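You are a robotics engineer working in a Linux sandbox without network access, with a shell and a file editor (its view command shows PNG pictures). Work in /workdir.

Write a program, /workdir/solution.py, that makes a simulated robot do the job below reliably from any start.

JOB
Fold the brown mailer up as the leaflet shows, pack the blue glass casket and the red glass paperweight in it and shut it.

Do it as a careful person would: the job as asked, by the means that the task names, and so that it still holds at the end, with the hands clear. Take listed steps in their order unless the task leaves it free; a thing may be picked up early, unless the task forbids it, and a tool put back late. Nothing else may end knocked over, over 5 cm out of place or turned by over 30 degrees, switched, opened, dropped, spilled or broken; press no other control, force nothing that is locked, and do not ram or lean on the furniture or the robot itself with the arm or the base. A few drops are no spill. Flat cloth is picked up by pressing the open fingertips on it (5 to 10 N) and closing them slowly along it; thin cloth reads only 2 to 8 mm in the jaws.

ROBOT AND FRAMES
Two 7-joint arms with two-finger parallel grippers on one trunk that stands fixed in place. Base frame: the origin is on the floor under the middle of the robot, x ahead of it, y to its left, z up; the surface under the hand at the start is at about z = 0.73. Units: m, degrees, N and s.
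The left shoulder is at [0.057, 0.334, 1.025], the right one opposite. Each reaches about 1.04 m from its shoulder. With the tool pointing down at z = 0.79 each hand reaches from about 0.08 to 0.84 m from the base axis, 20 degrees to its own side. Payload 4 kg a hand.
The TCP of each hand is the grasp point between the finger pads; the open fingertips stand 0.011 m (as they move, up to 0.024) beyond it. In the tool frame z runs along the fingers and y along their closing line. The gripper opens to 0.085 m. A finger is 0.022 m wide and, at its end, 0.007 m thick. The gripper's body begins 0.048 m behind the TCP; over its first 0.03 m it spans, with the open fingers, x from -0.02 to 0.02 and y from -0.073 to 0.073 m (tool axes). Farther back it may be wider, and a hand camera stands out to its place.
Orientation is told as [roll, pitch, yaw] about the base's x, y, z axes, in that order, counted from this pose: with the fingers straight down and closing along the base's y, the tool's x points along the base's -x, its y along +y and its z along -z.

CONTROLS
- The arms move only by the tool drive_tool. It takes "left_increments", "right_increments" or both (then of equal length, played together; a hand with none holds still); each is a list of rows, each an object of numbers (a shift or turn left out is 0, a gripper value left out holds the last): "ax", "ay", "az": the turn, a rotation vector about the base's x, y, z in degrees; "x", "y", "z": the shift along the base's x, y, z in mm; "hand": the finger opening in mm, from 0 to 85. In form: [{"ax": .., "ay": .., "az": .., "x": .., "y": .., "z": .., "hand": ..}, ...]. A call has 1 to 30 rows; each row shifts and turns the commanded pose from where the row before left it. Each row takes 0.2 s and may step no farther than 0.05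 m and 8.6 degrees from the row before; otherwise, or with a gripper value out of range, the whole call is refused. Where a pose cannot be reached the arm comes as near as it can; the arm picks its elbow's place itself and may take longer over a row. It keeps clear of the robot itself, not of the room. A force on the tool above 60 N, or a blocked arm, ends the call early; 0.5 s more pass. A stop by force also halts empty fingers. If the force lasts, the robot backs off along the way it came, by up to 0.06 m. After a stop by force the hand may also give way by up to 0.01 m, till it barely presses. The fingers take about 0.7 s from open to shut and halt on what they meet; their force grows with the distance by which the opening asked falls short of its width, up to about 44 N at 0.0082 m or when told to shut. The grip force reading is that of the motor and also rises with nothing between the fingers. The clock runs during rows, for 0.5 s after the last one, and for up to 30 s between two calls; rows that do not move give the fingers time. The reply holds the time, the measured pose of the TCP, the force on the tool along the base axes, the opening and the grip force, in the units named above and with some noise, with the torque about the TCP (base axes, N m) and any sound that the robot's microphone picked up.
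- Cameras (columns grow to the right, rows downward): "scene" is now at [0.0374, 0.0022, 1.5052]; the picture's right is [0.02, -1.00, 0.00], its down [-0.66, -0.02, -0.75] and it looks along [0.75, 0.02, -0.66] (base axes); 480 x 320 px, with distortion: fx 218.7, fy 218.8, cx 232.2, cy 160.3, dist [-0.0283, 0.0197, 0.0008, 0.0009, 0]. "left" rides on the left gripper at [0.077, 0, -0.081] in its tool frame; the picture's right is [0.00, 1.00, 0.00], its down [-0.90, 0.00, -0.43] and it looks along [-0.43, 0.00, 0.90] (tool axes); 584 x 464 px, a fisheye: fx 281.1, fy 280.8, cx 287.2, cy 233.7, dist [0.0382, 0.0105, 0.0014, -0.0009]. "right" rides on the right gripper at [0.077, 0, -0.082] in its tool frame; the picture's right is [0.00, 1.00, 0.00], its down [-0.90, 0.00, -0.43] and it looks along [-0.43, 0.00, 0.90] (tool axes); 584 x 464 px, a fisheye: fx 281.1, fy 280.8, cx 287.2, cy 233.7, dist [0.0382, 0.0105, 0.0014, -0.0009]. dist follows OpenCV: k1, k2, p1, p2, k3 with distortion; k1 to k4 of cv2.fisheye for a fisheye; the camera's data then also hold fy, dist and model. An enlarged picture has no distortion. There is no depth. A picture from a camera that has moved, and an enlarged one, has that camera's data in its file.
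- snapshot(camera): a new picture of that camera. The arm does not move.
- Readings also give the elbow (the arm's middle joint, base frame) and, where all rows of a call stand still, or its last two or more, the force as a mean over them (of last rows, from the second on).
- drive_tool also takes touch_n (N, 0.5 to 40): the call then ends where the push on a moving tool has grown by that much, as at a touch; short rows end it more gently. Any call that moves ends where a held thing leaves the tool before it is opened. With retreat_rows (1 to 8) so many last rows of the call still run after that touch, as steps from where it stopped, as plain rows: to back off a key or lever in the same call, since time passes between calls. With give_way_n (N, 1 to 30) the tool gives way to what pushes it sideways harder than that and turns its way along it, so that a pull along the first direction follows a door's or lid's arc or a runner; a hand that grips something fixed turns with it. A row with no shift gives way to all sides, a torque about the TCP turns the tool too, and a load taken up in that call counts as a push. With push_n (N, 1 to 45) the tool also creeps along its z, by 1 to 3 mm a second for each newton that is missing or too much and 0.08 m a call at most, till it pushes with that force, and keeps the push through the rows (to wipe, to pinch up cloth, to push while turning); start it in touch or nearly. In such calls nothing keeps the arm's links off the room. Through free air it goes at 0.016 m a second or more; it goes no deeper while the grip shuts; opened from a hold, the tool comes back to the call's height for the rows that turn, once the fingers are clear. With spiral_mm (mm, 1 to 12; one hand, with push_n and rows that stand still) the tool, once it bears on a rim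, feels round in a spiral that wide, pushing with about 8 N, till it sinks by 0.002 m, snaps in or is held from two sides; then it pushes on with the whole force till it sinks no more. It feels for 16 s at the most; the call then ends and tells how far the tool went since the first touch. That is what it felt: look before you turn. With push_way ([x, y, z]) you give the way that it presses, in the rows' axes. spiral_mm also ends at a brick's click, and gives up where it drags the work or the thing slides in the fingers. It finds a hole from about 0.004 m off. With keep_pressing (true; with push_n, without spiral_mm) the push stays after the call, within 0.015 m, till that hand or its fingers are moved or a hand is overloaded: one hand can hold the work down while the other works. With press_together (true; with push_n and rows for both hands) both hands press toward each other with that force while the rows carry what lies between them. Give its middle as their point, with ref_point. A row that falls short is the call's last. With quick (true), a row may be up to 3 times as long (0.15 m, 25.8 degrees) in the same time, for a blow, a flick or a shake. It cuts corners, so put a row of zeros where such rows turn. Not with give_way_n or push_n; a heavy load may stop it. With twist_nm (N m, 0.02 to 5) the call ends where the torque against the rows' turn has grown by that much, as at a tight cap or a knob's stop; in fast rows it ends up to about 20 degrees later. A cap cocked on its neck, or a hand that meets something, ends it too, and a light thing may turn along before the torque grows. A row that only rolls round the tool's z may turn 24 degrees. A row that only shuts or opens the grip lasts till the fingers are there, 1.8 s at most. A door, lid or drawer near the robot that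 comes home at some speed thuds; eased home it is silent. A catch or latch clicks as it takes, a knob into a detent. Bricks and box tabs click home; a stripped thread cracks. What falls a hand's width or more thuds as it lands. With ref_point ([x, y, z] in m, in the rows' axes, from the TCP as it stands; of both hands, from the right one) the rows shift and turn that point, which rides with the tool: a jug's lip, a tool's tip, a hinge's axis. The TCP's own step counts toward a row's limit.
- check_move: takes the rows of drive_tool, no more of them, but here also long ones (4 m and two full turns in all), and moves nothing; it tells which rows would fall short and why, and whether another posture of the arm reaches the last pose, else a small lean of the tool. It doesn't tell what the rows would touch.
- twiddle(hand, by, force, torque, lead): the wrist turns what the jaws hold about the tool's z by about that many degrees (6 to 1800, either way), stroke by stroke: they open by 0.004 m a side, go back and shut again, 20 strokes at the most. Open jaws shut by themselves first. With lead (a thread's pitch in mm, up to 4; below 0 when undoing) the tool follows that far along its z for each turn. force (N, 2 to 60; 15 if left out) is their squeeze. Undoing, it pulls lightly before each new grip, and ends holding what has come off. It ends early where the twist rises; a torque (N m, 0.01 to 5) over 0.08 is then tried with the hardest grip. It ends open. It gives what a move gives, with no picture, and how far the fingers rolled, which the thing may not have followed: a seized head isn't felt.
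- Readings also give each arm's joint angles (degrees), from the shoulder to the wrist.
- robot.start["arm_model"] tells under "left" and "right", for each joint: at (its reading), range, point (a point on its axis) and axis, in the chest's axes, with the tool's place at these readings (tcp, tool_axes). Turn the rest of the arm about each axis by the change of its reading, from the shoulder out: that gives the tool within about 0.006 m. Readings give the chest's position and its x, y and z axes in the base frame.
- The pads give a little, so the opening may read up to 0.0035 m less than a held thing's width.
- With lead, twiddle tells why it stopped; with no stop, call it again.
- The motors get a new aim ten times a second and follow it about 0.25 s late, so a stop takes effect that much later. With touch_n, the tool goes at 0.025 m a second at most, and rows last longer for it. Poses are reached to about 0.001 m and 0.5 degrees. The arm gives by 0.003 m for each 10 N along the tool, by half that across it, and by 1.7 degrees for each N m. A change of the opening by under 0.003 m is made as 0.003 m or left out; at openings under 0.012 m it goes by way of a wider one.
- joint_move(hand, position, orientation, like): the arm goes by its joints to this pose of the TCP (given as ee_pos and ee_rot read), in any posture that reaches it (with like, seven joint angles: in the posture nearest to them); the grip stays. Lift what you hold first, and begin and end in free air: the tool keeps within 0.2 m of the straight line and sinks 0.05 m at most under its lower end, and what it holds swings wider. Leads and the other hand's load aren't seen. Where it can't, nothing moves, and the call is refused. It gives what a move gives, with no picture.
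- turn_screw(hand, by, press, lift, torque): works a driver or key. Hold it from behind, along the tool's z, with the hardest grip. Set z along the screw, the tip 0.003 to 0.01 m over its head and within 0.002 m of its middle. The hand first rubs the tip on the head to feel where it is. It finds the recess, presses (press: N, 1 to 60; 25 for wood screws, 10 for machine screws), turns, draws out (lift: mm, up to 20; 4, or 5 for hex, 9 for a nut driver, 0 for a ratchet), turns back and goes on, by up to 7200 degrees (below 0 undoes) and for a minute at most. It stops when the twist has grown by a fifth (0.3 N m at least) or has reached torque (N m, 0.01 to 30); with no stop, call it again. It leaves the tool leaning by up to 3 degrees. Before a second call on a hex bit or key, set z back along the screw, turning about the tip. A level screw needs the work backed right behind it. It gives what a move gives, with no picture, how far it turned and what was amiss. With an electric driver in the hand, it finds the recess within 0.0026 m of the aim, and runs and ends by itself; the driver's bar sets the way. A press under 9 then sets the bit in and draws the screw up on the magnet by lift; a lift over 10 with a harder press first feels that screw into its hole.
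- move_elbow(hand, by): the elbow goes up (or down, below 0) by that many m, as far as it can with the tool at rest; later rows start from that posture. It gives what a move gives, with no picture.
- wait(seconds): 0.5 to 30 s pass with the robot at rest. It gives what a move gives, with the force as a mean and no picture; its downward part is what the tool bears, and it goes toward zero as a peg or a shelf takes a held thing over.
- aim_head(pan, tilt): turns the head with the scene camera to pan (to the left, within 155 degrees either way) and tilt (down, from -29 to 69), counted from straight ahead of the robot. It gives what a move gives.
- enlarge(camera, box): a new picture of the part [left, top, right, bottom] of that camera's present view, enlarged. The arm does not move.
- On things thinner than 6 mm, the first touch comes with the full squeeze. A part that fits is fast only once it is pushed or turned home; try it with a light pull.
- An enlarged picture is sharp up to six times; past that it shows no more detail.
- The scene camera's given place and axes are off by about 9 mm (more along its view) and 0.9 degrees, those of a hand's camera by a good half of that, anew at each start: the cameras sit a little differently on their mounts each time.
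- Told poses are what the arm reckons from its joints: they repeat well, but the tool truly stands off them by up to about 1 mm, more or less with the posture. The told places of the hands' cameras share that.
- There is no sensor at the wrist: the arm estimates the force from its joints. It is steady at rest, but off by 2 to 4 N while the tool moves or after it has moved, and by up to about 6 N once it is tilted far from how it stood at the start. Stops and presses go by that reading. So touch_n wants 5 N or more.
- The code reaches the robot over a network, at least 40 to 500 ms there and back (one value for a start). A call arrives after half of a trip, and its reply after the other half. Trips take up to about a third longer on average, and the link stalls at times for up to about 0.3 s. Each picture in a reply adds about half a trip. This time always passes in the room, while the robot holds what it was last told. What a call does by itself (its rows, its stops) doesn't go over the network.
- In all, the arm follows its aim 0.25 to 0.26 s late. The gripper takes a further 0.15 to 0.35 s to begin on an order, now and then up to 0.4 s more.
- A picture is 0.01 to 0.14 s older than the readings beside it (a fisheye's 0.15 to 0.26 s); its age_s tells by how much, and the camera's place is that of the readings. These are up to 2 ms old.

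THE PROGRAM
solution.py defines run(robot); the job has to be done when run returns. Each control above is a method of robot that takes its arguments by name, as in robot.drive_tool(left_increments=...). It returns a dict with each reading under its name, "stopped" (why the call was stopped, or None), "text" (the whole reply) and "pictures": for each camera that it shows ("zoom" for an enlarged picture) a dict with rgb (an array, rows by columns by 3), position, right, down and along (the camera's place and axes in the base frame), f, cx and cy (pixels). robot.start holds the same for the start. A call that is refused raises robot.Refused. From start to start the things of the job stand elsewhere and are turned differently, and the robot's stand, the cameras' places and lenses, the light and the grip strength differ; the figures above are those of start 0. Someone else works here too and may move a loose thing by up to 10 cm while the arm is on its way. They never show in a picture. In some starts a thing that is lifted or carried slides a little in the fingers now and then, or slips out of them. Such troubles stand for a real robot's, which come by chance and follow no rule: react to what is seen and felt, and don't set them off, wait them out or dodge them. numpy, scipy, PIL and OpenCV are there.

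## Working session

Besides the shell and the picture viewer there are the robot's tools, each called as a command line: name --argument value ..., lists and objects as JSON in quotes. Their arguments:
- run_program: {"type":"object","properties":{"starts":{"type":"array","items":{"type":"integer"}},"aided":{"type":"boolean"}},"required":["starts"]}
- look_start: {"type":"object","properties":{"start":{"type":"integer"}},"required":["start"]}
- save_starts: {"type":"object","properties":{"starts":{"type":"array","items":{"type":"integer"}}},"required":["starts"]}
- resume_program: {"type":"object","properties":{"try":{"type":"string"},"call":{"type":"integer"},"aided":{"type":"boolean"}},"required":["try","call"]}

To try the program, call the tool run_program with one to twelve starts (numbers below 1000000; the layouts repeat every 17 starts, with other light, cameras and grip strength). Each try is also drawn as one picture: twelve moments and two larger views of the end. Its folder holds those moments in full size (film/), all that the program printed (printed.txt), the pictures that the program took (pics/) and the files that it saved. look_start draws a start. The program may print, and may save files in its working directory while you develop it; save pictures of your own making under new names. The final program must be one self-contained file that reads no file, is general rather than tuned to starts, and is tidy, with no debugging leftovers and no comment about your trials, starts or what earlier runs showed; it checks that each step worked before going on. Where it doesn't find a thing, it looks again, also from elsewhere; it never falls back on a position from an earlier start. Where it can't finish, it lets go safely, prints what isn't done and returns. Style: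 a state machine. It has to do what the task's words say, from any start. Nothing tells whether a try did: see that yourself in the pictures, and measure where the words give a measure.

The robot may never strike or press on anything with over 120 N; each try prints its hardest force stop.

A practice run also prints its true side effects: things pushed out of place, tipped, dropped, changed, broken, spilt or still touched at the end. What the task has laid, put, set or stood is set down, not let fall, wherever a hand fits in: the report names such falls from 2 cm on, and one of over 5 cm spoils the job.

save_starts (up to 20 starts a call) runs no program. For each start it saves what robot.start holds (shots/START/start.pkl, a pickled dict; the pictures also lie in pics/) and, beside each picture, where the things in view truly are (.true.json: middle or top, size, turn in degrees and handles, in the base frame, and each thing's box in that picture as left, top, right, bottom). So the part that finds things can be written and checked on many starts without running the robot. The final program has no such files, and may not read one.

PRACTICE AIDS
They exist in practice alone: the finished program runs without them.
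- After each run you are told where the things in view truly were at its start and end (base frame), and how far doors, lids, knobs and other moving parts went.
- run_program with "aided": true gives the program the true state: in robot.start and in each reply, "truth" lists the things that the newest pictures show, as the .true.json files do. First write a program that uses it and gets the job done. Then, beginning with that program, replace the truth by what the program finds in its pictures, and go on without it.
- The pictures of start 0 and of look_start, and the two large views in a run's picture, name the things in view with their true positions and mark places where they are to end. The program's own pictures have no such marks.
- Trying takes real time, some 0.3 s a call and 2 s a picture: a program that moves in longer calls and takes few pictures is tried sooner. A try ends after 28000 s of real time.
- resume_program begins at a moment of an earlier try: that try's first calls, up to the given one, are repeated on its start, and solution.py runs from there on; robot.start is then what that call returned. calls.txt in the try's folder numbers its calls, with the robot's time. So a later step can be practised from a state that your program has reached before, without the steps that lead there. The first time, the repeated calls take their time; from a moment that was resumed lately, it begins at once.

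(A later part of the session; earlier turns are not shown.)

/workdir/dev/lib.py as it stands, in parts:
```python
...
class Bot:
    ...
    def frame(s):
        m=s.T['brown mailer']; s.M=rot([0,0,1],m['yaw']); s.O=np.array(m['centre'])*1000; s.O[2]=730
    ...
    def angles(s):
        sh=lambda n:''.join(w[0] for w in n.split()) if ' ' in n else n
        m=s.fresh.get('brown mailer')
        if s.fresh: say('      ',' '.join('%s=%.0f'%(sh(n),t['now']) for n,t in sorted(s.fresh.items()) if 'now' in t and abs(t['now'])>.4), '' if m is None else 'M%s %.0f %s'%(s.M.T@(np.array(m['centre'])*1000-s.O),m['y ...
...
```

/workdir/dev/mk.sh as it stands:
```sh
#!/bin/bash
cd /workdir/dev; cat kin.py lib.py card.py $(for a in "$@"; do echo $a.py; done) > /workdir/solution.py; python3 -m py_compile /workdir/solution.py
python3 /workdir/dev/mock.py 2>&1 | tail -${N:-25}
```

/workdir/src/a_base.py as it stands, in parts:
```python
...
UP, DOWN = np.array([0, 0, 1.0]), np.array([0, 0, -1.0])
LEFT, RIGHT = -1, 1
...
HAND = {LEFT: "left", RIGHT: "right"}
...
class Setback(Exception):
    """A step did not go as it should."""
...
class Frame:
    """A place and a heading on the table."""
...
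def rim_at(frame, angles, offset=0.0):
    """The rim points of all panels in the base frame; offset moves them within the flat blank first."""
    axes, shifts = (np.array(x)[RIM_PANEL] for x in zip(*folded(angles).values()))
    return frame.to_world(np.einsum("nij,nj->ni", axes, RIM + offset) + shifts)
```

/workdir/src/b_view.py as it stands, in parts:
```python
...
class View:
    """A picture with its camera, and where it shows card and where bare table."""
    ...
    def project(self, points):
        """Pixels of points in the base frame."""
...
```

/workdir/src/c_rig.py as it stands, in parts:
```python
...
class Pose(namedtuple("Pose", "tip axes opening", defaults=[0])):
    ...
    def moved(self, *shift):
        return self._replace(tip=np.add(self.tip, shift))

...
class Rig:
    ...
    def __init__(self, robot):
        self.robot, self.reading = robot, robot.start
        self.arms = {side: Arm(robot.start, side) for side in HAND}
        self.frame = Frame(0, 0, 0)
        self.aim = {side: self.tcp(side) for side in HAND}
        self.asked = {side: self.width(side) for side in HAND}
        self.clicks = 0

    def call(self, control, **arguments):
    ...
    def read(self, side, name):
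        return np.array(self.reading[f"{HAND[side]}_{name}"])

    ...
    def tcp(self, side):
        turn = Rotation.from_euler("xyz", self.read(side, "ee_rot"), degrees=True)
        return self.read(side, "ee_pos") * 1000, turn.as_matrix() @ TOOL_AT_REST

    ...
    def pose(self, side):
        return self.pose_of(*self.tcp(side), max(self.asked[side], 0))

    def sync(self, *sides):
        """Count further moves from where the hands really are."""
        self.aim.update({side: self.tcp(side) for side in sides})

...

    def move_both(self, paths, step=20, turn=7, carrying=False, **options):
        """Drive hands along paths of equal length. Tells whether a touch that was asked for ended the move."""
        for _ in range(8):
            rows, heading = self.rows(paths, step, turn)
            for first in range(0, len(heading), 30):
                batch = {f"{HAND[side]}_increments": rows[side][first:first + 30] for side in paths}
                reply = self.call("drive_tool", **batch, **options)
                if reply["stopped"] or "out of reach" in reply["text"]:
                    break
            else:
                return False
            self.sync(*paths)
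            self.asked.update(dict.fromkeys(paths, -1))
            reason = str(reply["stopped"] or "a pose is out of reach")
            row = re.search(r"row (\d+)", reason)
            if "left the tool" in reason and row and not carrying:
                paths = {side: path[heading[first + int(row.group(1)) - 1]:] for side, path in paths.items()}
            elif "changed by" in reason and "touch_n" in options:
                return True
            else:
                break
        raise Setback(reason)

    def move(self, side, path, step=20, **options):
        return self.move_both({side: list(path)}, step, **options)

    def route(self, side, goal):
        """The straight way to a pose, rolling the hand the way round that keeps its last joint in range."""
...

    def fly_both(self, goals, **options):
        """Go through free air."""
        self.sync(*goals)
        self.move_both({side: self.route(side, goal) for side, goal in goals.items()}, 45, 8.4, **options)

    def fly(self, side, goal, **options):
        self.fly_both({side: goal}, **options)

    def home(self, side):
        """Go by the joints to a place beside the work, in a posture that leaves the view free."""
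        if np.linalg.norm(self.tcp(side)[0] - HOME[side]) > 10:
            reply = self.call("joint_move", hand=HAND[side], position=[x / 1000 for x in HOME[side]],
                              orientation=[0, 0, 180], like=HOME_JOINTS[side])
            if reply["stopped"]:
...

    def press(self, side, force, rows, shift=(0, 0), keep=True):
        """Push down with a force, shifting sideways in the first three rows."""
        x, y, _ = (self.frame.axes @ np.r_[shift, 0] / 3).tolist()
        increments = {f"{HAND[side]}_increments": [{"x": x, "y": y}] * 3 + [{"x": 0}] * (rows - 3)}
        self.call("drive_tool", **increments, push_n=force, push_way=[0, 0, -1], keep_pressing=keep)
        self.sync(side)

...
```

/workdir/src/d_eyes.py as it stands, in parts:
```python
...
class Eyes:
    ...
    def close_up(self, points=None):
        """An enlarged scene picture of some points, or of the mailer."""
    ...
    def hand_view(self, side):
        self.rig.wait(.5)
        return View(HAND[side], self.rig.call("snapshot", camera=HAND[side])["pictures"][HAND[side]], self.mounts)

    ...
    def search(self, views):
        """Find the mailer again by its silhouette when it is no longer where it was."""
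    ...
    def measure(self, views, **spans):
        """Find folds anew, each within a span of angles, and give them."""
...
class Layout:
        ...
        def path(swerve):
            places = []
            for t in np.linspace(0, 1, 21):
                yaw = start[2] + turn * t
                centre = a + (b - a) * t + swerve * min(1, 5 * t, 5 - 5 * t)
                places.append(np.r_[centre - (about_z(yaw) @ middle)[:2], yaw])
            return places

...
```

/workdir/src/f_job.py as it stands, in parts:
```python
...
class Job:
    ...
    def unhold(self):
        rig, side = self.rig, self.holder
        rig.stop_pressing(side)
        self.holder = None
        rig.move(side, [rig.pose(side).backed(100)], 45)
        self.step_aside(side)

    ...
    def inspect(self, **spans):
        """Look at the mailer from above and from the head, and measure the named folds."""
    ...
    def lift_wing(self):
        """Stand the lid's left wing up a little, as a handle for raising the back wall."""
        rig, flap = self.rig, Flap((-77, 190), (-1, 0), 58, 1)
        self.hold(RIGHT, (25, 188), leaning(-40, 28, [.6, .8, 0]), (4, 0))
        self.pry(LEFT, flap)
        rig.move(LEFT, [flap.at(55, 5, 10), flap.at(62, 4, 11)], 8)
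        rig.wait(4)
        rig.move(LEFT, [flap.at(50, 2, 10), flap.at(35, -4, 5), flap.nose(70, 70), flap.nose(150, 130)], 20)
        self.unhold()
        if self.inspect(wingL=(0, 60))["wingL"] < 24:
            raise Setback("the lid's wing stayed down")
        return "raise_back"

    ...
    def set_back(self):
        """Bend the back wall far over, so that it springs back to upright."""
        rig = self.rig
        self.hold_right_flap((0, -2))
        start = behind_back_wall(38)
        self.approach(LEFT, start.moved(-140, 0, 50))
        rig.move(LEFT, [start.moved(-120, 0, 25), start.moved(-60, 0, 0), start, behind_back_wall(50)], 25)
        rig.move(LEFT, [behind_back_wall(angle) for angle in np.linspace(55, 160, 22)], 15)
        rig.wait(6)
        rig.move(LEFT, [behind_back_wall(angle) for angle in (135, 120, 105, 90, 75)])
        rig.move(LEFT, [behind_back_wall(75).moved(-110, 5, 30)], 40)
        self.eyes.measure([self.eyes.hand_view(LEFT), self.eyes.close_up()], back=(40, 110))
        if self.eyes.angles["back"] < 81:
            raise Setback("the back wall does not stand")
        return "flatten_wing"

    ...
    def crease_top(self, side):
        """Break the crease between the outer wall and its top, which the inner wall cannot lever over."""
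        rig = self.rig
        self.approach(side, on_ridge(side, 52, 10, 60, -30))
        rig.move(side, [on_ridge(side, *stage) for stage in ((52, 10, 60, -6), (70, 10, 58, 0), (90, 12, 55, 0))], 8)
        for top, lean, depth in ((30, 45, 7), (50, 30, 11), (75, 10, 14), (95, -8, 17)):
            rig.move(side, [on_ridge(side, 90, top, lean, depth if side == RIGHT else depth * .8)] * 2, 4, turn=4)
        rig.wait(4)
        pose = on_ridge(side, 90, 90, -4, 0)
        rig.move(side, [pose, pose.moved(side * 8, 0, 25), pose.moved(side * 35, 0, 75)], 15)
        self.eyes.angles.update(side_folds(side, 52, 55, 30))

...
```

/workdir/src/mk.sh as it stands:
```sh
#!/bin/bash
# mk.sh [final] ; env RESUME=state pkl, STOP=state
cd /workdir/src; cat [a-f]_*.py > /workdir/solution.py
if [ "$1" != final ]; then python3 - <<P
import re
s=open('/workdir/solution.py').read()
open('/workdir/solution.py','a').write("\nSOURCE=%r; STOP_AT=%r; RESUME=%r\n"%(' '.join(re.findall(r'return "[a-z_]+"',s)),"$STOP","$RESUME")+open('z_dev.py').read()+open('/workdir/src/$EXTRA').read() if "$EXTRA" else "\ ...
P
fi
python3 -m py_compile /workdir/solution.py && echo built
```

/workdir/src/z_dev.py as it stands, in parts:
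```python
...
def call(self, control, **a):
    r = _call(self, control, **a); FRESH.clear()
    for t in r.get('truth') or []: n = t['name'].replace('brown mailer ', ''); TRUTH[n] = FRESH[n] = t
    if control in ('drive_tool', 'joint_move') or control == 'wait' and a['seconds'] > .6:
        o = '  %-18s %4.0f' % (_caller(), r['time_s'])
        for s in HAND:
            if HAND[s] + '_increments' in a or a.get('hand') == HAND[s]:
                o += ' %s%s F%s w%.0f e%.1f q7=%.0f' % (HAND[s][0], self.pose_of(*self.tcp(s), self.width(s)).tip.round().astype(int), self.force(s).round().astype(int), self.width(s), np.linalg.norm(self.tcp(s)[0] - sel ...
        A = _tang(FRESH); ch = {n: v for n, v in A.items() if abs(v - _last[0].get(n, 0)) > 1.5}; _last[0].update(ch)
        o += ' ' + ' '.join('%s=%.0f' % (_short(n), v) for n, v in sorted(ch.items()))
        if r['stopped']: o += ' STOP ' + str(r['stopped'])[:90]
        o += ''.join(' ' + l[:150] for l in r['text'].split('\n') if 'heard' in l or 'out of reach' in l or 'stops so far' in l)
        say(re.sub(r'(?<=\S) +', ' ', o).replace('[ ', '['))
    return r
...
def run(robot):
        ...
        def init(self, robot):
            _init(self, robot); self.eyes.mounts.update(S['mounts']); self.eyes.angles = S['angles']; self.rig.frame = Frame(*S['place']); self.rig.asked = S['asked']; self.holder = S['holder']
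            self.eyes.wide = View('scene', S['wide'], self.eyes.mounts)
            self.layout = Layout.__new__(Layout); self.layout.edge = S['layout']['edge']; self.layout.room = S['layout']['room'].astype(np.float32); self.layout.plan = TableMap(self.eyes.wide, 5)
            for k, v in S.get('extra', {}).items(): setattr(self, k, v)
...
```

```bash
cd /workdir; grep -E "STATE|SEE|CAL|FAIL|STOP" runs/045_start5/log.txt | cut -c1-220; tail -22 runs/045_start5/log.txt | cut -c1-260; wc -l solution.py; ls runs/045_start5 | head -70 | tr '\n' ' '
```

```text
STATE survey call 0
CAL [464.4 213.8 -93.3] [-0.6  0.8 -0.3] (1311, 0.9984767707539984) [ -6.    2.1 -21.5   0.3  -0.    0.6] [ -0.5  -2.9 -10.1   0.2  -0.5   0.2] [ 4.9  1.7  7.9 -0.3 -0.  -0.4]
STATE lay_square call 21
STATE lift_wing call 21
SEE 1 hold:931 at [465.  213.6 -93.3] moved [ 0.5 -0.2  0.1] err [-0.   0.6 -0.3] n=394 q=0.93 
SEE 2 pry:973 at [468.3 216.8 -93.1] moved [3.3 3.2 0.1] err [ 0.3  0.8 -0.1] n=450 q=0.99 
SEE 3 inspect:968 at [461.4 214.1 -93.6] moved [-6.9 -2.7 -0.4] err [-0.6  1.1  0.4] n=543 q=1.00 
STATE raise_back call 48
SEE 4 hold:931 at [461.3 214.3 -93.6] moved [-0.1  0.2  0. ] err [-0.7  1.3  0.4] n=435 q=0.99 
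SEE 5 raise_back:1061 at [462.9 216.5 -93.6] moved [ 1.6  2.2 -0.1] err [-0.1  1.5  0.4] n=439 q=0.93 
SEE 6 inspect:968 at [459.2 211.4 -93.2] moved [-3.7 -5.1  0.4] err [-0.8  0.4 -0.2] n=476 q=0.96 wL=24/30
STATE raise_front call 76
SEE 7 hold:931 at [459.6 211.7 -93.2] moved [0.3 0.2 0. ] err [-0.4  0.7 -0.2] n=371 q=0.94 
SEE 8 pry:973 at [460.3 213.  -93.3] moved [ 0.7  1.3 -0.1] err [-0.7  1.  -0.3] n=235 q=0.91 wL=33/30
SEE 9 inspect:968 at [456.6 208.4 -94.9] moved [-3.6 -4.6 -1.6] err [-0.4  0.4  0.1] n=445 q=0.95 wL=23/30
STATE set_back call 102
SEE 10 hold:931 at [456.2 208.1 -95. ] moved [-0.5 -0.3 -0.1] err [-0.8  0.1  0. ] n=324 q=0.84 
SEE 11 set_back:1103 at [456.8 208.7 -95. ] moved [ 0.6  0.5 -0. ] err [-0.2  0.7 -0. ] n=315 q=0.84 wL=26/30
SEE 12 set_back:1109 at [453.9 208.6 -94.2] moved [-2.9 -0.   0.9] err [-0.1  0.6 -0.2] n=488 q=0.85 
STATE flatten_wing call 122
SEE 13 flatten_wing:1118 at [453.6 208.3 -94. ] moved [-0.3 -0.3  0.1] err [-0.4  0.3 -0. ] n=292 q=0.83 
SEE 14 inspect:968 at [453.5 208.3 -94.1] moved [-0. -0. -0.] err [-1.5  0.3 -0.1] n=388 q=0.87 
STATE set_front call 137
SEE 15 set_front:1139 at [454.  208.4 -94.1] moved [ 0.4  0.2 -0.1] err [-1.   0.4 -0.1] n=228 q=0.89 
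  unhold:946 325 r[167 -4 7] F[-2 1 2] w64 e27.2 q7=-76 STOP stopped in row 2 (right hand): the held thing left the tool; the commanded pose is now the
SEE 16 inspect:968 at [456.3 206.3 -95.9] moved [ 2.3 -2.1 -1.8] err [-0.7  0.3  0.1] n=434 q=0.81 
STATE fold_left_ears call 156
SEE 17 hold:931 at [455.9 206.5 -96. ] moved [-0.3  0.2 -0. ] err [-1.1  0.5  0. ] n=575 q=0.85 
SEE 18 fold_ears:1159 at [457.  207.6 -96.1] moved [ 1.1  1.1 -0.2] err [-1.   0.6 -0.1] n=361 q=0.61 fr=65/87
SEE 19 fold_ears:1159 at [456.7 207.6 -96. ] moved [-0.3  0.   0.1] err [-1.3  0.6 -0. ] n=624 q=0.85 fr=65/87
SEE 20 inspect:968 at [453.5 204.5 -96. ] moved [-3.1 -3.1  0. ] err [-1.5  0.5  0. ] n=460 q=0.83 fr=66/80 feL=90/85
STATE fold_right_ears call 194
SEE 21 hold:931 at [453.6 204.7 -96. ] moved [ 0.1  0.2 -0. ] err [-1.4  0.7 -0. ] n=521 q=0.82 beL=70/84 fr=66/80 feL=90/85 wL=7/2
SEE 22 fold_ears:1159 at [453.7 204.5 -96.1] moved [ 0.1 -0.1 -0.1] err [-1.3  0.5 -0.1] n=275 q=0.91 beL=70/84 fr=66/80 feL=90/85
SEE 23 fold_ears:1159 at [453.5 204.8 -96. ] moved [-0.2  0.2  0.1] err [-1.5  0.8 -0. ] n=559 q=0.88 beL=79/84 fr=65/80 feL=90/85
SEE 24 inspect:968 at [453.7 204.5 -95.8] moved [ 0.2 -0.2  0.2] err [-1.3  0.5  0.2] n=543 q=0.99 beR=89/85 feL=89/85 feR=89/86
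STATE build_right_side call 239
SEE 25 hold:931 at [453.5 204.7 -95.8] moved [-0.2  0.2 -0. ] err [-1.5  0.7  0.2] n=336 q=0.96 beR=89/85 feL=89/85 feR=92/86
SEE 26 pry:973 at [453.5 204.2 -95.9] moved [-0.  -0.5 -0.1] err [-1.5  0.2  0.1] n=265 q=0.98 beR=89/85 feL=89/85 feR=92/86 wL=5/2
SEE 27 crease_top:1205 at [453.5 204.7 -95.9] moved [ 0.   0.5 -0. ] err [-1.5  0.7  0.1] n=200 q=1.00 beR=89/85 feL=89/84 feR=92/86 tR=10/14 wL=5/2
FAIL build_right_side Setback('a pose is out of reach')
  hold:930 528 l[-33 4 133] F[-2 1 2] w0 e0.7 q7=-72 
SEE 25 hold:931 at [453.5 204.7 -95.8] moved [-0.2  0.2 -0. ] err [-1.5  0.7  0.2] n=336 q=0.96 beR=89/85 feL=89/85 feR=92/86
  hold:933 532 l[-33 2 8] F[0 0 2] w0 e1.1 q7=-50 
  hold:936 534 l[-34 2 4] F[0 -4 27] w0 e4.2 q7=-49 
  brace:942 536 l[-34 2 4] F[-4 1 25] w0 e0.3 q7=-49 
  pry:973 538 r[250 0 132] F[2 -1 0] w0 e0.3 q7=-127 
SEE 26 pry:973 at [453.5 204.2 -95.9] moved [-0.  -0.5 -0.1] err [-1.5  0.2  0.1] n=265 q=0.98 beR=89/85 feL=89/85 feR=92/86 wL=5/2
  pry:974 542 r[250 1 2] F[1 -1 5] w0 e1.0 q7=-125 
  pry:975 545 r[228 1 40] F[13 -1 5] w0 e7.9 q7=-128 iR=21 tR=14
  pry:976 547 r[247 0 0] F[0 -1 2] w0 e0.8 q7=-116 iR=5 tR=-0
  pry:977 550 r[218 1 37] F[5 -1 1] w0 e2.2 q7=-120 iR=35 tR=14
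  lift_side:1196 556 r[39 3 93] F[3 -2 2] w0 e1.3 q7=-121 beR=90 feR=90 iR=41 oR=90 tR=29
  lift_side:1197 559 
  lift_side:1199 563 r[197 2 130] F[1 -1 1] w0 e0.8 q7=-116 beR=85 feR=86 iR=21 tR=14
  crease_top:1205 565 r[160 -2 74] F[-1 -3 1] w0 e1.6 q7=-55 oR=49
SEE 27 crease_top:1205 at [453.5 204.7 -95.9] moved [ 0.   0.5 -0. ] err [-1.5  0.7  0.1] n=200 q=1.00 beR=89/85 feL=89/84 feR=92/86 tR=10/14 wL=5/2
  crease_top:1206 570 r[89 0 76] F[0 -2 0] w0 e0.5 q7=-59 ba=86 beR=90 feR=90 oR=90
  crease_top:1208 572 r[86 0 74] F[8 -3 9] w0 e5.1 q7=-59 beR=102 feR=107 tR=33
  crease_top:1208 574 r[80 6 74] F[4 1 15] w0 e10.2 q7=-15 beR=108 fr=85 feR=105 oR=91 tR=55
  crease_top:1208 576 r[80 6 72] F[3 1 18] w0 e13.2 q7=-4 beR=102 feR=100 tR=80
  crease_top:1208 578 r[80 5 70] F[2 2 21] w0 e16.7 q7=0 beR=90 feR=90 tR=93 right hand out of reach, approached as far as the arm can: row 5 (row 5: the arm would meet the other arm; short by 0.001 m and 4.0 degrees)
FAIL build_right_side Setback('a pose is out of reach')
1518 solution.py
calls.txt film film.png log.txt pics printed.txt solution.py state_000_survey.pkl state_021_lay_square.pkl state_021_lift_wing.pkl state_048_raise_back.pkl state_076_raise_front.pkl state_102_set_back.pkl state_122_flatten_wing.pkl state_137_set_front.pkl state_156_fold_left_ears.pkl state_194_fold_right_ears.pkl state_239_build_right_side.pkl v001.pkl v002.pkl v003.pkl v004.pkl v005.pkl v006.pkl v007.pkl v008.pkl v009.pkl v010.pkl v011.pkl v012.pkl v013.pkl v014.pkl v015.pkl v016.pkl v017.pkl v018.pkl v019.pkl v020.pkl v021.pkl v022.pkl v023.pkl v024.pkl v025.pkl v026.pkl v027.pkl 
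```

```bash
cd /workdir; grep -vE "^SEE|^CAL" runs/045_start5/log.txt | cut -c1-170 | sed -n 1,135p
```

```text
STATE survey call 0
  survey:994 10 l[400 540 259] F[0 0 1] w85 e242.9 q7=25 
  survey:994 17 r[380 -400 259] F[1 1 0] w85 e295.1 q7=13 
  survey:995 23 l[-67 -17 254] F[-3 -1 1] w85 e0.8 q7=73 
  survey:995 30 l[49 38 255] F[-1 -1 2] w85 e1.4 q7=-89 
  survey:995 38 l[-315 -73 259] F[0 1 0] w85 e378.8 q7=25 
  survey:995 42 r[9 -56 254] F[1 0 0] w85 e0.9 q7=-84 
  survey:995 50 r[92 100 249] F[-1 0 2] w85 e2.1 q7=67 
  survey:995 55 r[624 -60 259] F[1 1 1] w85 e556.0 q7=13 
STATE lay_square call 21
STATE lift_wing call 21
  hold:930 62 r[26 188 134] F[0 0 1] w0 e0.8 q7=-72 
  hold:933 66 r[24 187 9] F[-1 -1 0] w0 e1.2 q7=-69 
  hold:936 68 r[21 191 3] F[6 -7 27] w0 e8.2 q7=-68 
  brace:942 70 r[21 191 3] F[2 0 25] w0 e0.2 q7=-68 
  pry:973 74 l[-156 190 133] F[-1 -1 3] w0 e1.0 q7=-93 
  pry:974 78 l[-156 191 1] F[-1 0 7] w0 e0.7 q7=-95 
  pry:975 81 l[-135 191 36] F[-8 -1 4] w0 e6.6 q7=-98 wL=35
  pry:976 83 l[-155 190 -1] F[-1 -1 2] w0 e0.8 q7=-87 wL=13
  pry:977 85 l[-127 190 31] F[-5 1 1] w0 e1.9 q7=-90 wL=48
  lift_wing:1050 87 l[-114 190 39] F[-3 0 2] w0 e0.7 q7=-90 wL=63
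  lift_wing:1051 92 
  lift_wing:1052 95 l[-239 191 129] F[0 0 2] w0 e1.0 q7=-79 wL=34
  unhold:946 96 r[30 179 6] F[0 0 2] w0 e28.2 q7=-69 
  unhold:948 98 r[67 148 96] F[-1 0 1] w0 e1.5 q7=-68 
  step_aside:953 100 r[239 -51 159] F[-1 -1 0] w0 e1.8 q7=-112 
  inspect:964 102 l[-239 191 216] F[-1 1 1] w0 e1.1 q7=-78 
  inspect:965 106 l[-20 -70 215] F[-2 0 1] w0 e0.5 q7=-21 
  inspect:967 111 l[-298 -70 215] F[-1 -1 0] w0 e2.0 q7=36 
STATE raise_back call 48
  hold:930 118 r[18 -18 98] F[0 -1 0] w0 e13.4 q7=39 
  hold:930 119 r[4 -16 94] F[1 -1 2] w0 e2.2 q7=48 
  hold:933 123 r[6 -15 10] F[0 0 1] w0 e0.7 q7=40 
  hold:936 125 r[3 -14 4] F[8 -6 27] w0 e6.8 q7=37 
  brace:942 127 r[3 -14 4] F[-2 0 26] w0 e0.4 q7=35 
  raise_back:1061 130 l[-169 187 95] F[0 -1 0] w34 e2.1 q7=29 
  raise_back:1067 136 l[-105 189 20] F[-2 -1 1] w22 e1.6 q7=34 
  raise_back:1068 138 l[-103 189 20] F[-1 -1 2] w3 e1.4 q7=34 
  raise_back:1069 143 l[-106 30 131] F[-3 3 4] w3 e0.7 q7=130 ba=94 li=3 wL=25
  raise_back:1070 146 
  raise_back:1071 151 l[-154 102 133] F[0 -2 1] w34 e0.8 q7=89 ba=46 wL=30
  step_aside:953 156 l[-240 -51 160] F[0 1 0] w34 e0.9 q7=-52 li=1
  unhold:946 158 r[14 -20 13] F[0 -3 1] w0 e22.3 q7=39 ba=44
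  unhold:948 159 r[45 -51 104] F[0 -1 1] w0 e1.4 q7=44 
  step_aside:953 166 r[229 -50 155] F[0 -1 0] w0 e12.0 q7=-101 
  step_aside:953 167 r[241 -50 159] F[0 0 1] w0 e0.9 q7=-112 
  inspect:964 168 l[-240 -50 216] F[-1 0 1] w34 e1.2 q7=-54 
  inspect:965 172 l[-19 -71 214] F[-3 1 1] w34 e1.8 q7=-18 
  inspect:967 176 l[-301 -70 215] F[0 1 1] w34 e0.9 q7=42 
STATE raise_front call 76
  hold:930 180 r[88 -13 114] F[0 0 0] w0 e1.1 q7=-37 
  hold:933 184 r[17 16 10] F[0 -3 0] w0 e0.6 q7=-38 
  hold:936 187 r[16 17 4] F[9 -6 26] w0 e6.7 q7=-37 
  brace:942 189 r[16 17 4] F[-2 3 26] w0 e1.0 q7=-37 
  pry:973 191 l[-42 -145 132] F[-2 0 1] w0 e0.5 q7=-14 
  pry:974 195 l[-42 -145 2] F[-1 0 2] w0 e0.8 q7=-18 
  pry:975 198 l[-43 -119 40] F[-2 -11 0] w0 e6.7 q7=-16 fr=33
  pry:976 200 l[-42 -143 0] F[0 -1 2] w0 e0.3 q7=-22 fr=11
  pry:977 203 l[-41 -115 37] F[0 -6 0] w0 e3.1 q7=-20 fr=41
  raise_front:1084 206 l[-42 -70 52] F[-1 -4 1] w0 e0.8 q7=-17 fr=86
  raise_front:1085 208 
  raise_front:1086 212 l[-212 -122 131] F[0 -2 0] w0 e0.8 q7=20 fr=46
  raise_front:1088 213 r[26 6 12] F[1 -2 0] w0 e24.9 q7=-38 
  raise_front:1090 215 r[250 -20 150] F[0 -1 0] w0 e0.5 q7=-16 
  inspect:964 216 l[-211 -123 216] F[-1 0 0] w0 e0.9 q7=22 
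  inspect:965 219 l[-20 -69 215] F[-2 0 2] w0 e1.5 q7=-19 
  inspect:967 224 l[-300 -70 216] F[-1 1 1] w0 e0.8 q7=40 
STATE set_back call 102
  hold:930 228 r[164 0 114] F[1 -2 0] w66 e0.9 q7=-93 
  hold:933 232 r[165 0 10] F[0 -2 0] w66 e0.3 q7=-78 
  hold:936 235 r[165 1 7] F[3 -5 28] w71 e5.5 q7=-76 ba=43
  brace:942 237 r[165 0 7] F[0 -3 27] w72 e1.1 q7=-75 
  set_back:1103 240 l[-206 115 83] F[-2 -2 2] w0 e1.3 q7=125 
  set_back:1104 245 l[-67 106 42] F[-6 3 1] w0 e2.4 q7=127 ba=55 beL=3
  set_back:1105 250 l[-54 16 40] F[-1 7 25] w0 e12.6 q7=128 ba=142 beL=-8 beR=-8
  set_back:1106 257 ba=150 beL=-34 beR=-34
  set_back:1107 260 l[-65 79 51] F[-1 -3 0] w0 e1.4 q7=128 ba=87 beL=-14 beR=-14
  set_back:1108 262 l[-175 84 80] F[-2 -2 0] w0 e1.7 q7=130 
STATE flatten_wing call 122
  flatten_wing:1118 268 l[-163 11 135] F[-2 -1 2] w44 e1.3 q7=146 
  flatten_wing:1120 273 l[-107 46 135] F[-2 0 1] w3 e1.4 q7=147 
  flatten_wing:1121 276 l[-112 69 133] F[-2 -2 1] w3 e1.0 q7=123 li=-1 wL=-9
  flatten_wing:1122 281 
  flatten_wing:1124 284 l[-167 63 133] F[0 -2 0] w34 e0.6 q7=124 wL=2
  step_aside:953 289 l[-238 -49 161] F[0 0 1] w34 e2.3 q7=-46 
  inspect:964 291 l[-239 -49 215] F[-1 0 0] w34 e0.8 q7=-49 
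  inspect:965 295 l[-18 -70 215] F[-2 0 2] w34 e1.6 q7=-18 
  inspect:967 299 l[-299 -70 214] F[0 0 2] w34 e1.2 q7=46 
STATE set_front call 137
  brace:942 302 r[165 -1 6] F[3 -1 28] w72 e1.3 q7=-74 
  set_front:1139 305 l[-69 -139 130] F[-1 0 1] w0 e1.3 q7=-4 
  set_front:1140 310 l[29 -134 30] F[-1 1 2] w0 e1.1 q7=-26 
  set_front:1141 314 l[29 -21 30] F[-5 -11 29] w0 e10.9 q7=-30 ba=85 fr=142 feL=-7 feR=-7
  set_front:1142 320 fr=149 feL=-30 feR=-30
  set_front:1143 324 l[30 -104 90] F[-1 1 0] w0 e1.1 q7=-24 fr=87 feL=-13 feR=-13
  unhold:946 325 r[167 -4 7] F[-2 1 2] w64 e27.2 q7=-76 STOP stopped in row 2 (right hand): the held thing left the tool; the commanded pose is now the
  unhold:946 326 r[164 -1 34] F[0 -2 0] w64 e0.4 q7=-79 
  unhold:948 328 r[208 -5 124] F[0 -2 0] w64 e0.7 q7=-86 
  step_aside:953 330 r[239 -49 159] F[1 -1 0] w64 e1.3 q7=-116 
  inspect:964 332 l[29 -103 215] F[-1 0 1] w0 e0.2 q7=-23 
  inspect:965 334 l[-20 -69 215] F[1 1 1] w0 e0.8 q7=-17 
  inspect:967 339 l[-299 -71 215] F[-1 0 1] w0 e1.5 q7=48 
STATE fold_left_ears call 156
  hold:930 346 r[83 -9 139] F[0 -2 0] w0 e51.7 q7=75 
  hold:930 349 r[31 2 134] F[0 0 -1] w0 e2.4 q7=147 
  hold:933 354 r[33 3 10] F[-1 -2 0] w0 e1.2 q7=139 
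  hold:936 356 r[32 4 5] F[9 -6 27] w0 e4.2 q7=139 
  brace:942 358 r[32 4 5] F[1 -1 26] w0 e0.4 q7=137 
  fold_ears:1159 361 l[-170 90 98] F[-1 -1 0] w0 e1.4 q7=43 
  fold_ears:1160 366 l[-115 79 27] F[0 0 0] w0 e0.9 q7=48 beL=-12
  fold_ears:1161 370 l[-52 28 25] F[-2 -2 2] w0 e0.5 q7=86 ba=81 beL=146
  fold_ears:1162 375 
  fold_ears:1164 378 l[-182 27 46] F[0 -2 0] w0 e0.9 q7=69 ba=79 beL=84
  fold_ears:1159 380 l[-173 -91 99] F[-1 0 0] w0 e0.6 q7=79 
  fold_ears:1160 385 l[-119 -79 28] F[-1 -4 1] w0 e0.7 q7=84 
  fold_ears:1161 389 l[-56 -29 26] F[-2 -1 0] w0 e0.5 q7=70 fr=81 feL=147
  fold_ears:1162 393 
  fold_ears:1164 396 l[-182 -27 45] F[0 -1 0] w0 e0.8 q7=69 feL=85
  step_aside:953 400 l[-239 -50 160] F[-1 0 0] w0 e1.1 q7=-32 
  unhold:946 401 r[40 -2 14] F[0 -3 0] w0 e21.9 q7=138 
  unhold:948 403 r[58 -14 111] F[0 -3 -1] w0 e0.9 q7=142 
  step_aside:953 410 r[194 -41 148] F[-1 -1 -1] w0 e48.0 q7=-52 
  step_aside:953 413 r[239 -51 160] F[0 -1 -1] w0 e1.1 q7=-117 
  inspect:964 414 l[-239 -49 215] F[-1 -1 -1] w0 e0.2 q7=-37 
  inspect:965 418 l[-21 -70 215] F[-2 1 2] w0 e0.8 q7=-12 
  inspect:967 423 l[-299 -70 215] F[0 -1 1] w0 e1.3 q7=56 
STATE fold_right_ears call 194
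  hold:930 428 l[-34 3 134] F[-1 -1 1] w0 e2.3 q7=-76 
  hold:933 432 l[-33 2 7] F[-1 0 2] w0 e1.2 q7=-52 
  hold:936 435 l[-33 3 5] F[-1 -4 27] w0 e4.1 q7=-50 
  brace:942 437 l[-33 3 5] F[-1 0 25] w0 e0.2 q7=-50 
  fold_ears:1159 441 r[169 91 98] F[1 -4 -2] w0 e0.2 q7=24 
  fold_ears:1160 445 r[116 79 27] F[0 -2 -1] w0 e0.5 q7=26 beR=-7
  fold_ears:1161 450 r[52 28 24] F[1 -4 1] w0 e1.2 q7=42 beR=146
  fold_ears:1162 455 
```

View /workdir/runs/045_start5/film.png

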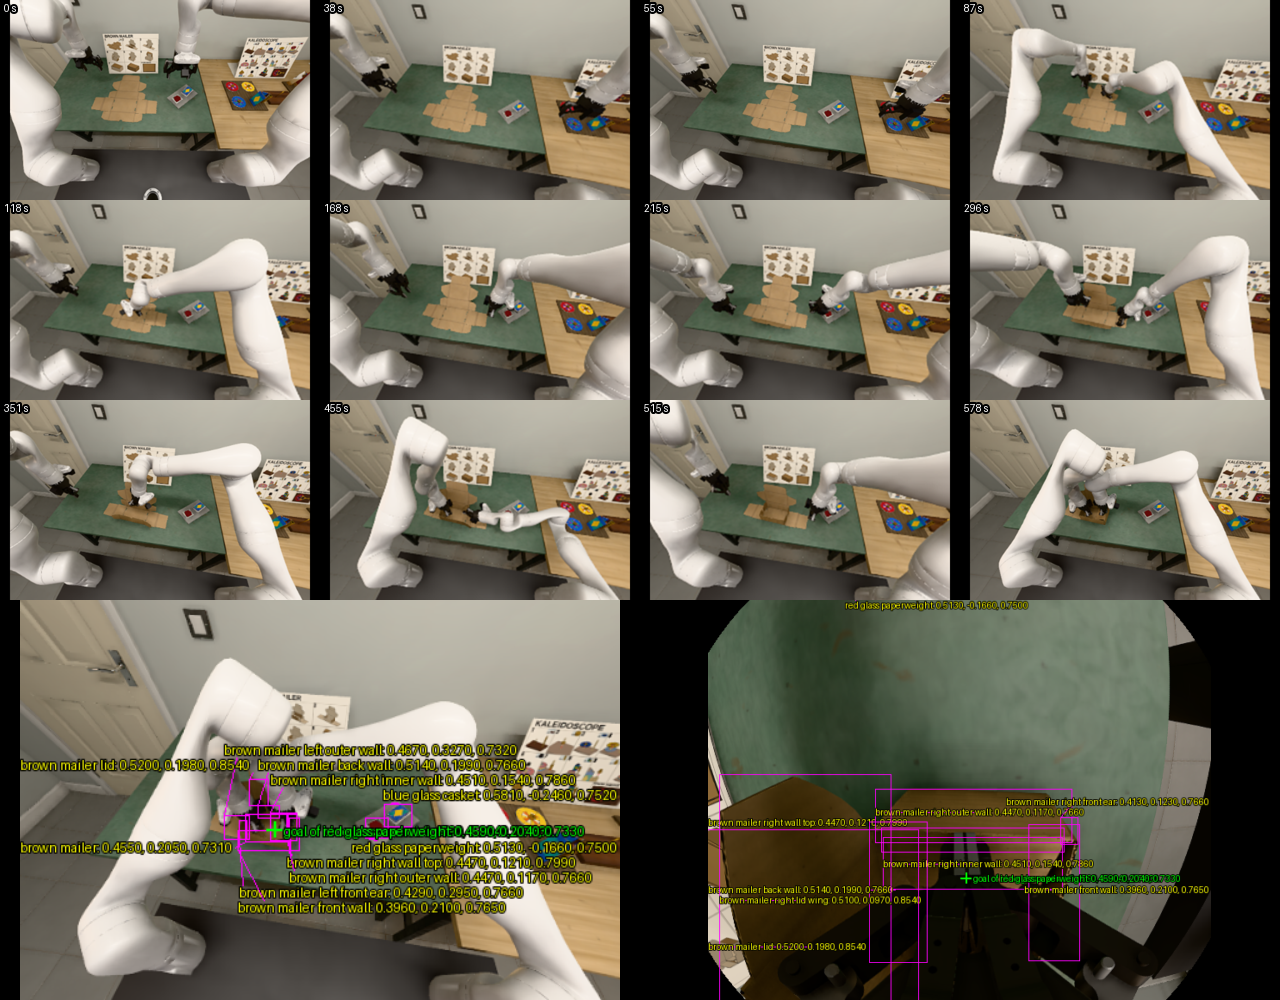

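```bash
cd /workdir; grep -rhoE "(left|right) hand out of reach[^\\n]{0,260}" runs/0[0-4]*/log.txt runs/0[0-4]*/printed.txt 2>/dev/null | sed -E 's/[0-9]+/N/g' | sort | uniq -c | sort -rn | head -12; grep -rhoE "stopped in row[^\\n]{0,260}" runs/0[0-4]*/log.txt runs/0[0-4]*/printed.txt 2>/dev/null | sed -E 's/[0-9]+/N/g' | sort | uniq -c | sort -rn | head -12; sed -n 262,268p runs/045_start5/calls.txt | cut -c1-400; grep -vE "^SEE|^CAL" runs/045_start5/log.txt | cut -c1-170 | sed -n 136,162p
```

```text
     13 left hand out of reach, approached as far as the arm ca
      4 right hand out of reach, approached as far as the arm ca
      4 stopped in row N (left ha
      3 stopped in row N (right ha
262 570.4 s drive_tool
263 572.0 s drive_tool
264 574.2 s drive_tool
265 576.1 s drive_tool
266 577.9 s drive_tool
  fold_ears:1164 457 r[182 26 46] F[0 -3 -1] w0 e1.3 q7=52 beR=85
  fold_ears:1159 460 r[172 -91 99] F[-1 -3 0] w0 e0.9 q7=34 
  fold_ears:1160 464 r[119 -80 28] F[-2 -3 0] w0 e0.2 q7=39 feR=-6
  fold_ears:1161 468 r[57 -29 25] F[0 -1 -1] w0 e0.6 q7=50 feR=149
  fold_ears:1162 473 
  fold_ears:1164 476 r[182 -28 46] F[-1 -3 -1] w0 e1.1 q7=53 fr=80 feR=86
  fold_right_ears:1180 478 r[159 -84 65] F[0 -2 -1] w0 e1.1 q7=34 
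  fold_right_ears:1181 481 r[70 -84 34] F[0 -3 0] w0 e1.0 q7=34 
  fold_right_ears:1182 483 r[67 -67 44] F[0 -6 0] w0 e2.4 q7=35 fr=90
  fold_right_ears:1183 486 
  fold_right_ears:1184 489 r[159 -84 64] F[1 -3 0] w0 e1.4 q7=34 fr=88
  fold_right_ears:1180 492 r[189 109 121] F[0 -4 -1] w0 e1.4 q7=26 
  fold_right_ears:1181 494 r[100 110 91] F[-1 -3 -1] w0 e1.6 q7=23 
  fold_right_ears:1182 498 r[96 61 106] F[1 -1 -1] w0 e1.6 q7=27 ba=92 li=4 wR=6
  fold_right_ears:1183 501 
  fold_right_ears:1184 504 r[188 109 121] F[-2 -2 1] w0 e0.6 q7=26 ba=88 li=1 wR=1
  step_aside:953 508 r[241 -52 160] F[0 -1 1] w0 e1.8 q7=-116 
  unhold:946 510 l[-32 -1 24] F[-1 -1 -1] w0 e11.3 q7=-55 
  unhold:948 512 l[-49 -13 121] F[-1 0 1] w0 e1.1 q7=-73 
  step_aside:953 514 l[-241 -50 161] F[1 0 1] w0 e1.1 q7=-28 
  inspect:964 515 l[-240 -50 215] F[-1 0 0] w0 e0.7 q7=-33 
  inspect:965 519 l[-20 -70 215] F[-3 0 1] w0 e0.4 q7=-13 
  inspect:967 523 l[-300 -70 215] F[0 0 2] w0 e0.5 q7=59 
STATE build_right_side call 239
  hold:930 528 l[-33 4 133] F[-2 1 2] w0 e0.7 q7=-72 
  hold:933 532 l[-33 2 8] F[0 0 2] w0 e1.1 q7=-50 
  hold:936 534 l[-34 2 4] F[0 -4 27] w0 e4.2 q7=-49 
```

```bash
cd /workdir; grep -rhoE "(left|right) hand out of reach.{0,260}" runs/*/log.txt runs/*/printed.txt 2>/dev/null | sed -E 's/[0-9]+/N/g' | sort | uniq -c | sort -rn | head -12 | cut -c1-330; grep -rhoE "stopped in row.{0,260}" runs/*/log.txt runs/*/printed.txt 2>/dev/null | sed -E 's/[0-9]+/N/g' | sort | uniq -c | sort -rn | head -12 | cut -c1-330; grep -n "def crown" -A22 dev/ops*.py | cut -c1-220 | head -40
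```

```text
      6 left hand out of reach, approached as far as the arm can: row N (row N: joint N at its end (N is at the shoulder); short by N.N m and N.N degrees)        M[N. N. N.] -N N
      4 left hand out of reach, approached as far as the arm can: row N (row N: joint N at its end (N is at the shoulder); short by N.N m and N.N degrees)       rwt=N M[N. N. N.] -N N
      2 right hand out of reach, approached as far as the arm can: row N (row N: joint N at its end (N is at the shoulder); short by N.N m and N.N degrees)        M[N. N. N.] -N N
      1 right hand out of reach, approached as far as the arm can: row N (row N: the arm would meet the other arm; short by N.N m and N.N degrees)
      1 right hand out of reach, approached as far as the arm can: row N (row N: joint N at its end (N is at the shoulder); short by N.N m and N.N degrees)        M[N.N N.  N. ] -N N
      1 left hand out of reach, approached as far as the arm can: row N (row N: the arm would meet the other arm; short by N.N m and N.N degrees)        M[N.N  N.N  N. ] -N N
      1 left hand out of reach, approached as far as the arm can: row N (row N: joint N, N at its end (N is at the shoulder); short by N.N m and N.N degrees)        M[N. N. N.] -N N
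      1 left hand out of reach, approached as far as the arm can: row N (row N: joint N at its end (N is at the shoulder); short by N.N m and N.N degrees) stops so far: N, the hardest at N N       fw=N rwt=N M[N. N. N.] -N N
      1 stopped in row N (right hand): the held thing left the tool; the commanded pose is now the
      1 stopped in row N (right hand): the force on the tool changed by as much as was asked; the commanded pose now lies on the row's line, as far along as the tool got right joints allow a turn about the tool's z of: [N.N, -N.N] stopped in row N (right hand): the force on the 
      1 stopped in row N (left hand): the force on the tool changed by as much as was asked; the commanded pose now lies on the row's line, as far along as the tool got left joints allow a turn about the tool's z of: [N.N, -N.N] stopped in row N (left hand): the force on the to
      1 stopped in row N (left hand): the force on the tool changed by as much as was asked; the commanded pose now lies on the row's line, as far along as the tool got left joints allow a turn about the tool's z of: [N.N, -N.N] stopped in row N (left hand): the force on the 
dev/ops.py:169:def crown(b,s):
dev/ops.py-170-    h=HAND[s]; b.fly(**{h:ridge(s,52,10,60,-30)[:3]})
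dev/ops.py-171-    b.go(**{h:[ridge(s,52,10,60,-6),ridge(s,70,10,58,0),ridge(s,90,12,55,0)]},step=8,tag='ridge')
dev/ops.py-172-    for t,L,d in((30,45,7),(50,30,11),(75,10,14),(95,-8,17)): b.go(**{h:[ridge(s,90,t,L,d)]*2},step=4,turn=4,tag='top%d'%t)
dev/ops.py-173-    dwell(b,4); p=ridge(s,90,90,-4,0)
dev/ops.py-174-    b.go(**{h:[p[:3],shift(p,[s*8,0,25])[:3],shift(p,[s*35,0,75])[:3]]},step=15,tag='off'); b.ang.update(chain(s,52,(55,30)))
```

```bash
cd /workdir; python3 - <<'P'
s=open('src/c_rig.py').read()
a=s.index("    def move_both(");b=s.index("    def move(self")
s=s[:a]+'''    def play(self, rows, slack, options):
        """Send rows, going on past those that fall short by slack in all. Gives why and in which row it ended."""
        done = missed = 0
        while done < len(next(iter(rows.values()))):
            batch = {f"{HAND[side]}_increments": rows[side][done:done + 30] for side in rows}
            reply = self.call("drive_tool", **batch, **options)
            if reply["stopped"]:
                row = re.search(r"row (\\d+)", reply["stopped"])
                return reply["stopped"], done + (int(row[1]) - 1 if row else 0)
            short = re.search(r"row (\\d+):[^;]*; short by ([\\d.]+) m and ([\\d.]+) degrees", reply["text"])
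            missed += max(float(short[2]) * 1000, float(short[3])) if short else 0
            if missed > slack or "out of reach" in reply["text"] and not short:
                return "a pose is out of reach", done
            done += int(short[1]) if short else 30
        return None, done

    def move_both(self, paths, step=20, turn=7, slack=10, carrying=False, **options):
        """Drive hands along paths of equal length. Tells whether a touch that was asked for ended the move."""
        for _ in range(8):
            rows, heading = self.rows(paths, step, turn)
            reason, row = self.play(rows, slack, options)
            if reason is None:
                return False
            self.sync(*paths)
            self.asked.update(dict.fromkeys(paths, -1))
            if "changed by" in reason and "touch_n" in options:
                return True
            if carrying or "left the tool" not in reason:
                break
            paths = {side: path[heading[row]:] for side, path in paths.items()}
        raise Setback(reason)

'''+s[b:]
a=s.index("    def fly_both(");b=s.index("    def fly(self")
s=s[:a]+'''    def fly_both(self, goals, **options):
        """Go through free air."""
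        for _ in range(2):
            self.sync(*goals)
            self.move_both({side: self.route(side, goal) for side, goal in goals.items()}, 45, 8.4, 80, **options)
            off = max(max(np.linalg.norm(self.tcp(side)[0] - self.aim[side][0]),
                          abs(self.tcp(side)[1] - self.aim[side][1]).max() * 100) for side in goals)
            if off < 8:
                return
        if off > 40:
            raise Setback("a pose is out of reach")

'''+s[b:]
a=s.index("    def press(")
s=s[:a]+'''    def press(self, side, force, rows, shift=(0, 0)):
        """Push down with a force and keep pushing, shifting sideways in the first three rows."""
        self.braced[side] = self.braced.get(side, 0) + np.r_[shift, 0]
        x, y, _ = (self.frame.axes @ np.r_[shift, 0] / 3).tolist()
        increments = {f"{HAND[side]}_increments": [{"x": x, "y": y}] * 3 + [{"x": 0}] * (rows - 3)}
        self.call("drive_tool", **increments, push_n=force, push_way=[0, 0, -1], keep_pressing=True)
        self.sync(side)

    def stop_pressing(self, side):
        """Lift a pressing hand, taking back its sideways shift as the push fades so that it drags nothing."""
        self.sync(side)
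        eased = self.pose(side).moved(*(UP * 18 - self.braced.pop(side)))
        self.move(side, [eased, eased.moved(0, 0, 16)], 11)
        self.sync(side)
'''
s=s.replace("        self.clicks = 0\n","        self.braced = {}\n        self.clicks = 0\n")
open('src/c_rig.py','w').write(s)
s=open('src/f_job.py').read()
s=s.replace("(95, -8, 17)","(95, -5, 17)")
s=s.replace("""        self.eyes.measure([self.eyes.hand_view(LEFT), self.eyes.close_up()], back=(40, 110))""","""        self.eyes.angles.update({"back earL": -13, "back earR": -13})
        self.eyes.measure([self.eyes.hand_view(LEFT), self.eyes.close_up()], back=(40, 110))""")
s=s.replace("""        self.unhold()
        if self.inspect(front=(40, 110))""","""        self.unhold()
        self.eyes.angles.update({"front earL": -13, "front earR": -13})
        if self.inspect(front=(40, 110))""")
open('src/f_job.py','w').write(s)
s=open('src/z_dev.py').read()
s=s.replace("self.holder = S['holder']","self.holder = S['holder']; self.rig.braced = {self.holder: np.zeros(3)} if self.holder else {}")
s=s.replace("' ' + l[:150]","' ' + l.replace('hand out of reach, approached as far as the arm can', 'SHORT')[:150]")
open('src/z_dev.py','w').write(s)
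P
cat > tmp/sv.py <<'P'
# show views: run n [n...]  -> tmp/m.png with model overlay
import pickle,sys,glob
for f in('a_base','b_view','c_rig','d_eyes'): exec(open('/workdir/src/%s.py'%f).read())
np.set_printoptions(precision=1,suppress=True,linewidth=200)
def load(run,n):
    d=glob.glob('/workdir/runs/%s*'%run)[0]; S=pickle.load(open('%s/v%03d.pkl'%(d,n),'rb'))
    S['V']=[]
    for c,p in S['views']:
        p={**p,'rgb':cv2.imdecode(p['rgb'],1)}; v=View(c,p,S['mounts']); v.raw=p; S['V'].append(v)
    return S
def draw(v,frame=None,angles=None,W=584,H=464):
    im=np.ascontiguousarray(v.raw['rgb'][...,::-1])
    if frame is not None:
        for p in v.project(rim_at(frame,angles)): 
            if 0<=p[0]<im.shape[1] and 0<=p[1]<im.shape[0]: im[int(p[1]+.5)%im.shape[0],int(p[0]+.5)%im.shape[1]]=(255,255,0)
    k=min(W/im.shape[1],H/im.shape[0]); im=cv2.resize(im,None,fx=k,fy=k,interpolation=cv2.INTER_AREA if k<1 else cv2.INTER_LINEAR); o=np.zeros((H,W,3),np.uint8); o[:im.shape[0],:im.shape[1]]=im[:H,:W]; return o
def sheet(ims,cols=3):
    cols=min(cols,len(ims)); ims=ims+[ims[0]*0]*(-len(ims)%cols); cv2.imwrite('/workdir/tmp/m.png',np.vstack([np.hstack(ims[i:i+cols]) for i in range(0,len(ims),cols)]))
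if __name__=='__main__':
    ims=[]
    for a in sys.argv[2:]:
        n,_,k=a.rstrip('o').partition('.'); S=load(sys.argv[1],int(n))
        for v in (S['V'] if not k else [S['V'][int(k)]]): ims.append(draw(v,Frame(*S['place']) if a.endswith('o') else None,S['angles']))
    sheet(ims,2 if len(ims)==4 else 3)
P
python3 tmp/sv.py 045 20 24 27; RESUME=/workdir/runs/045_start5/state_239_build_right_side.pkl src/mk.sh
```

```text
built
```

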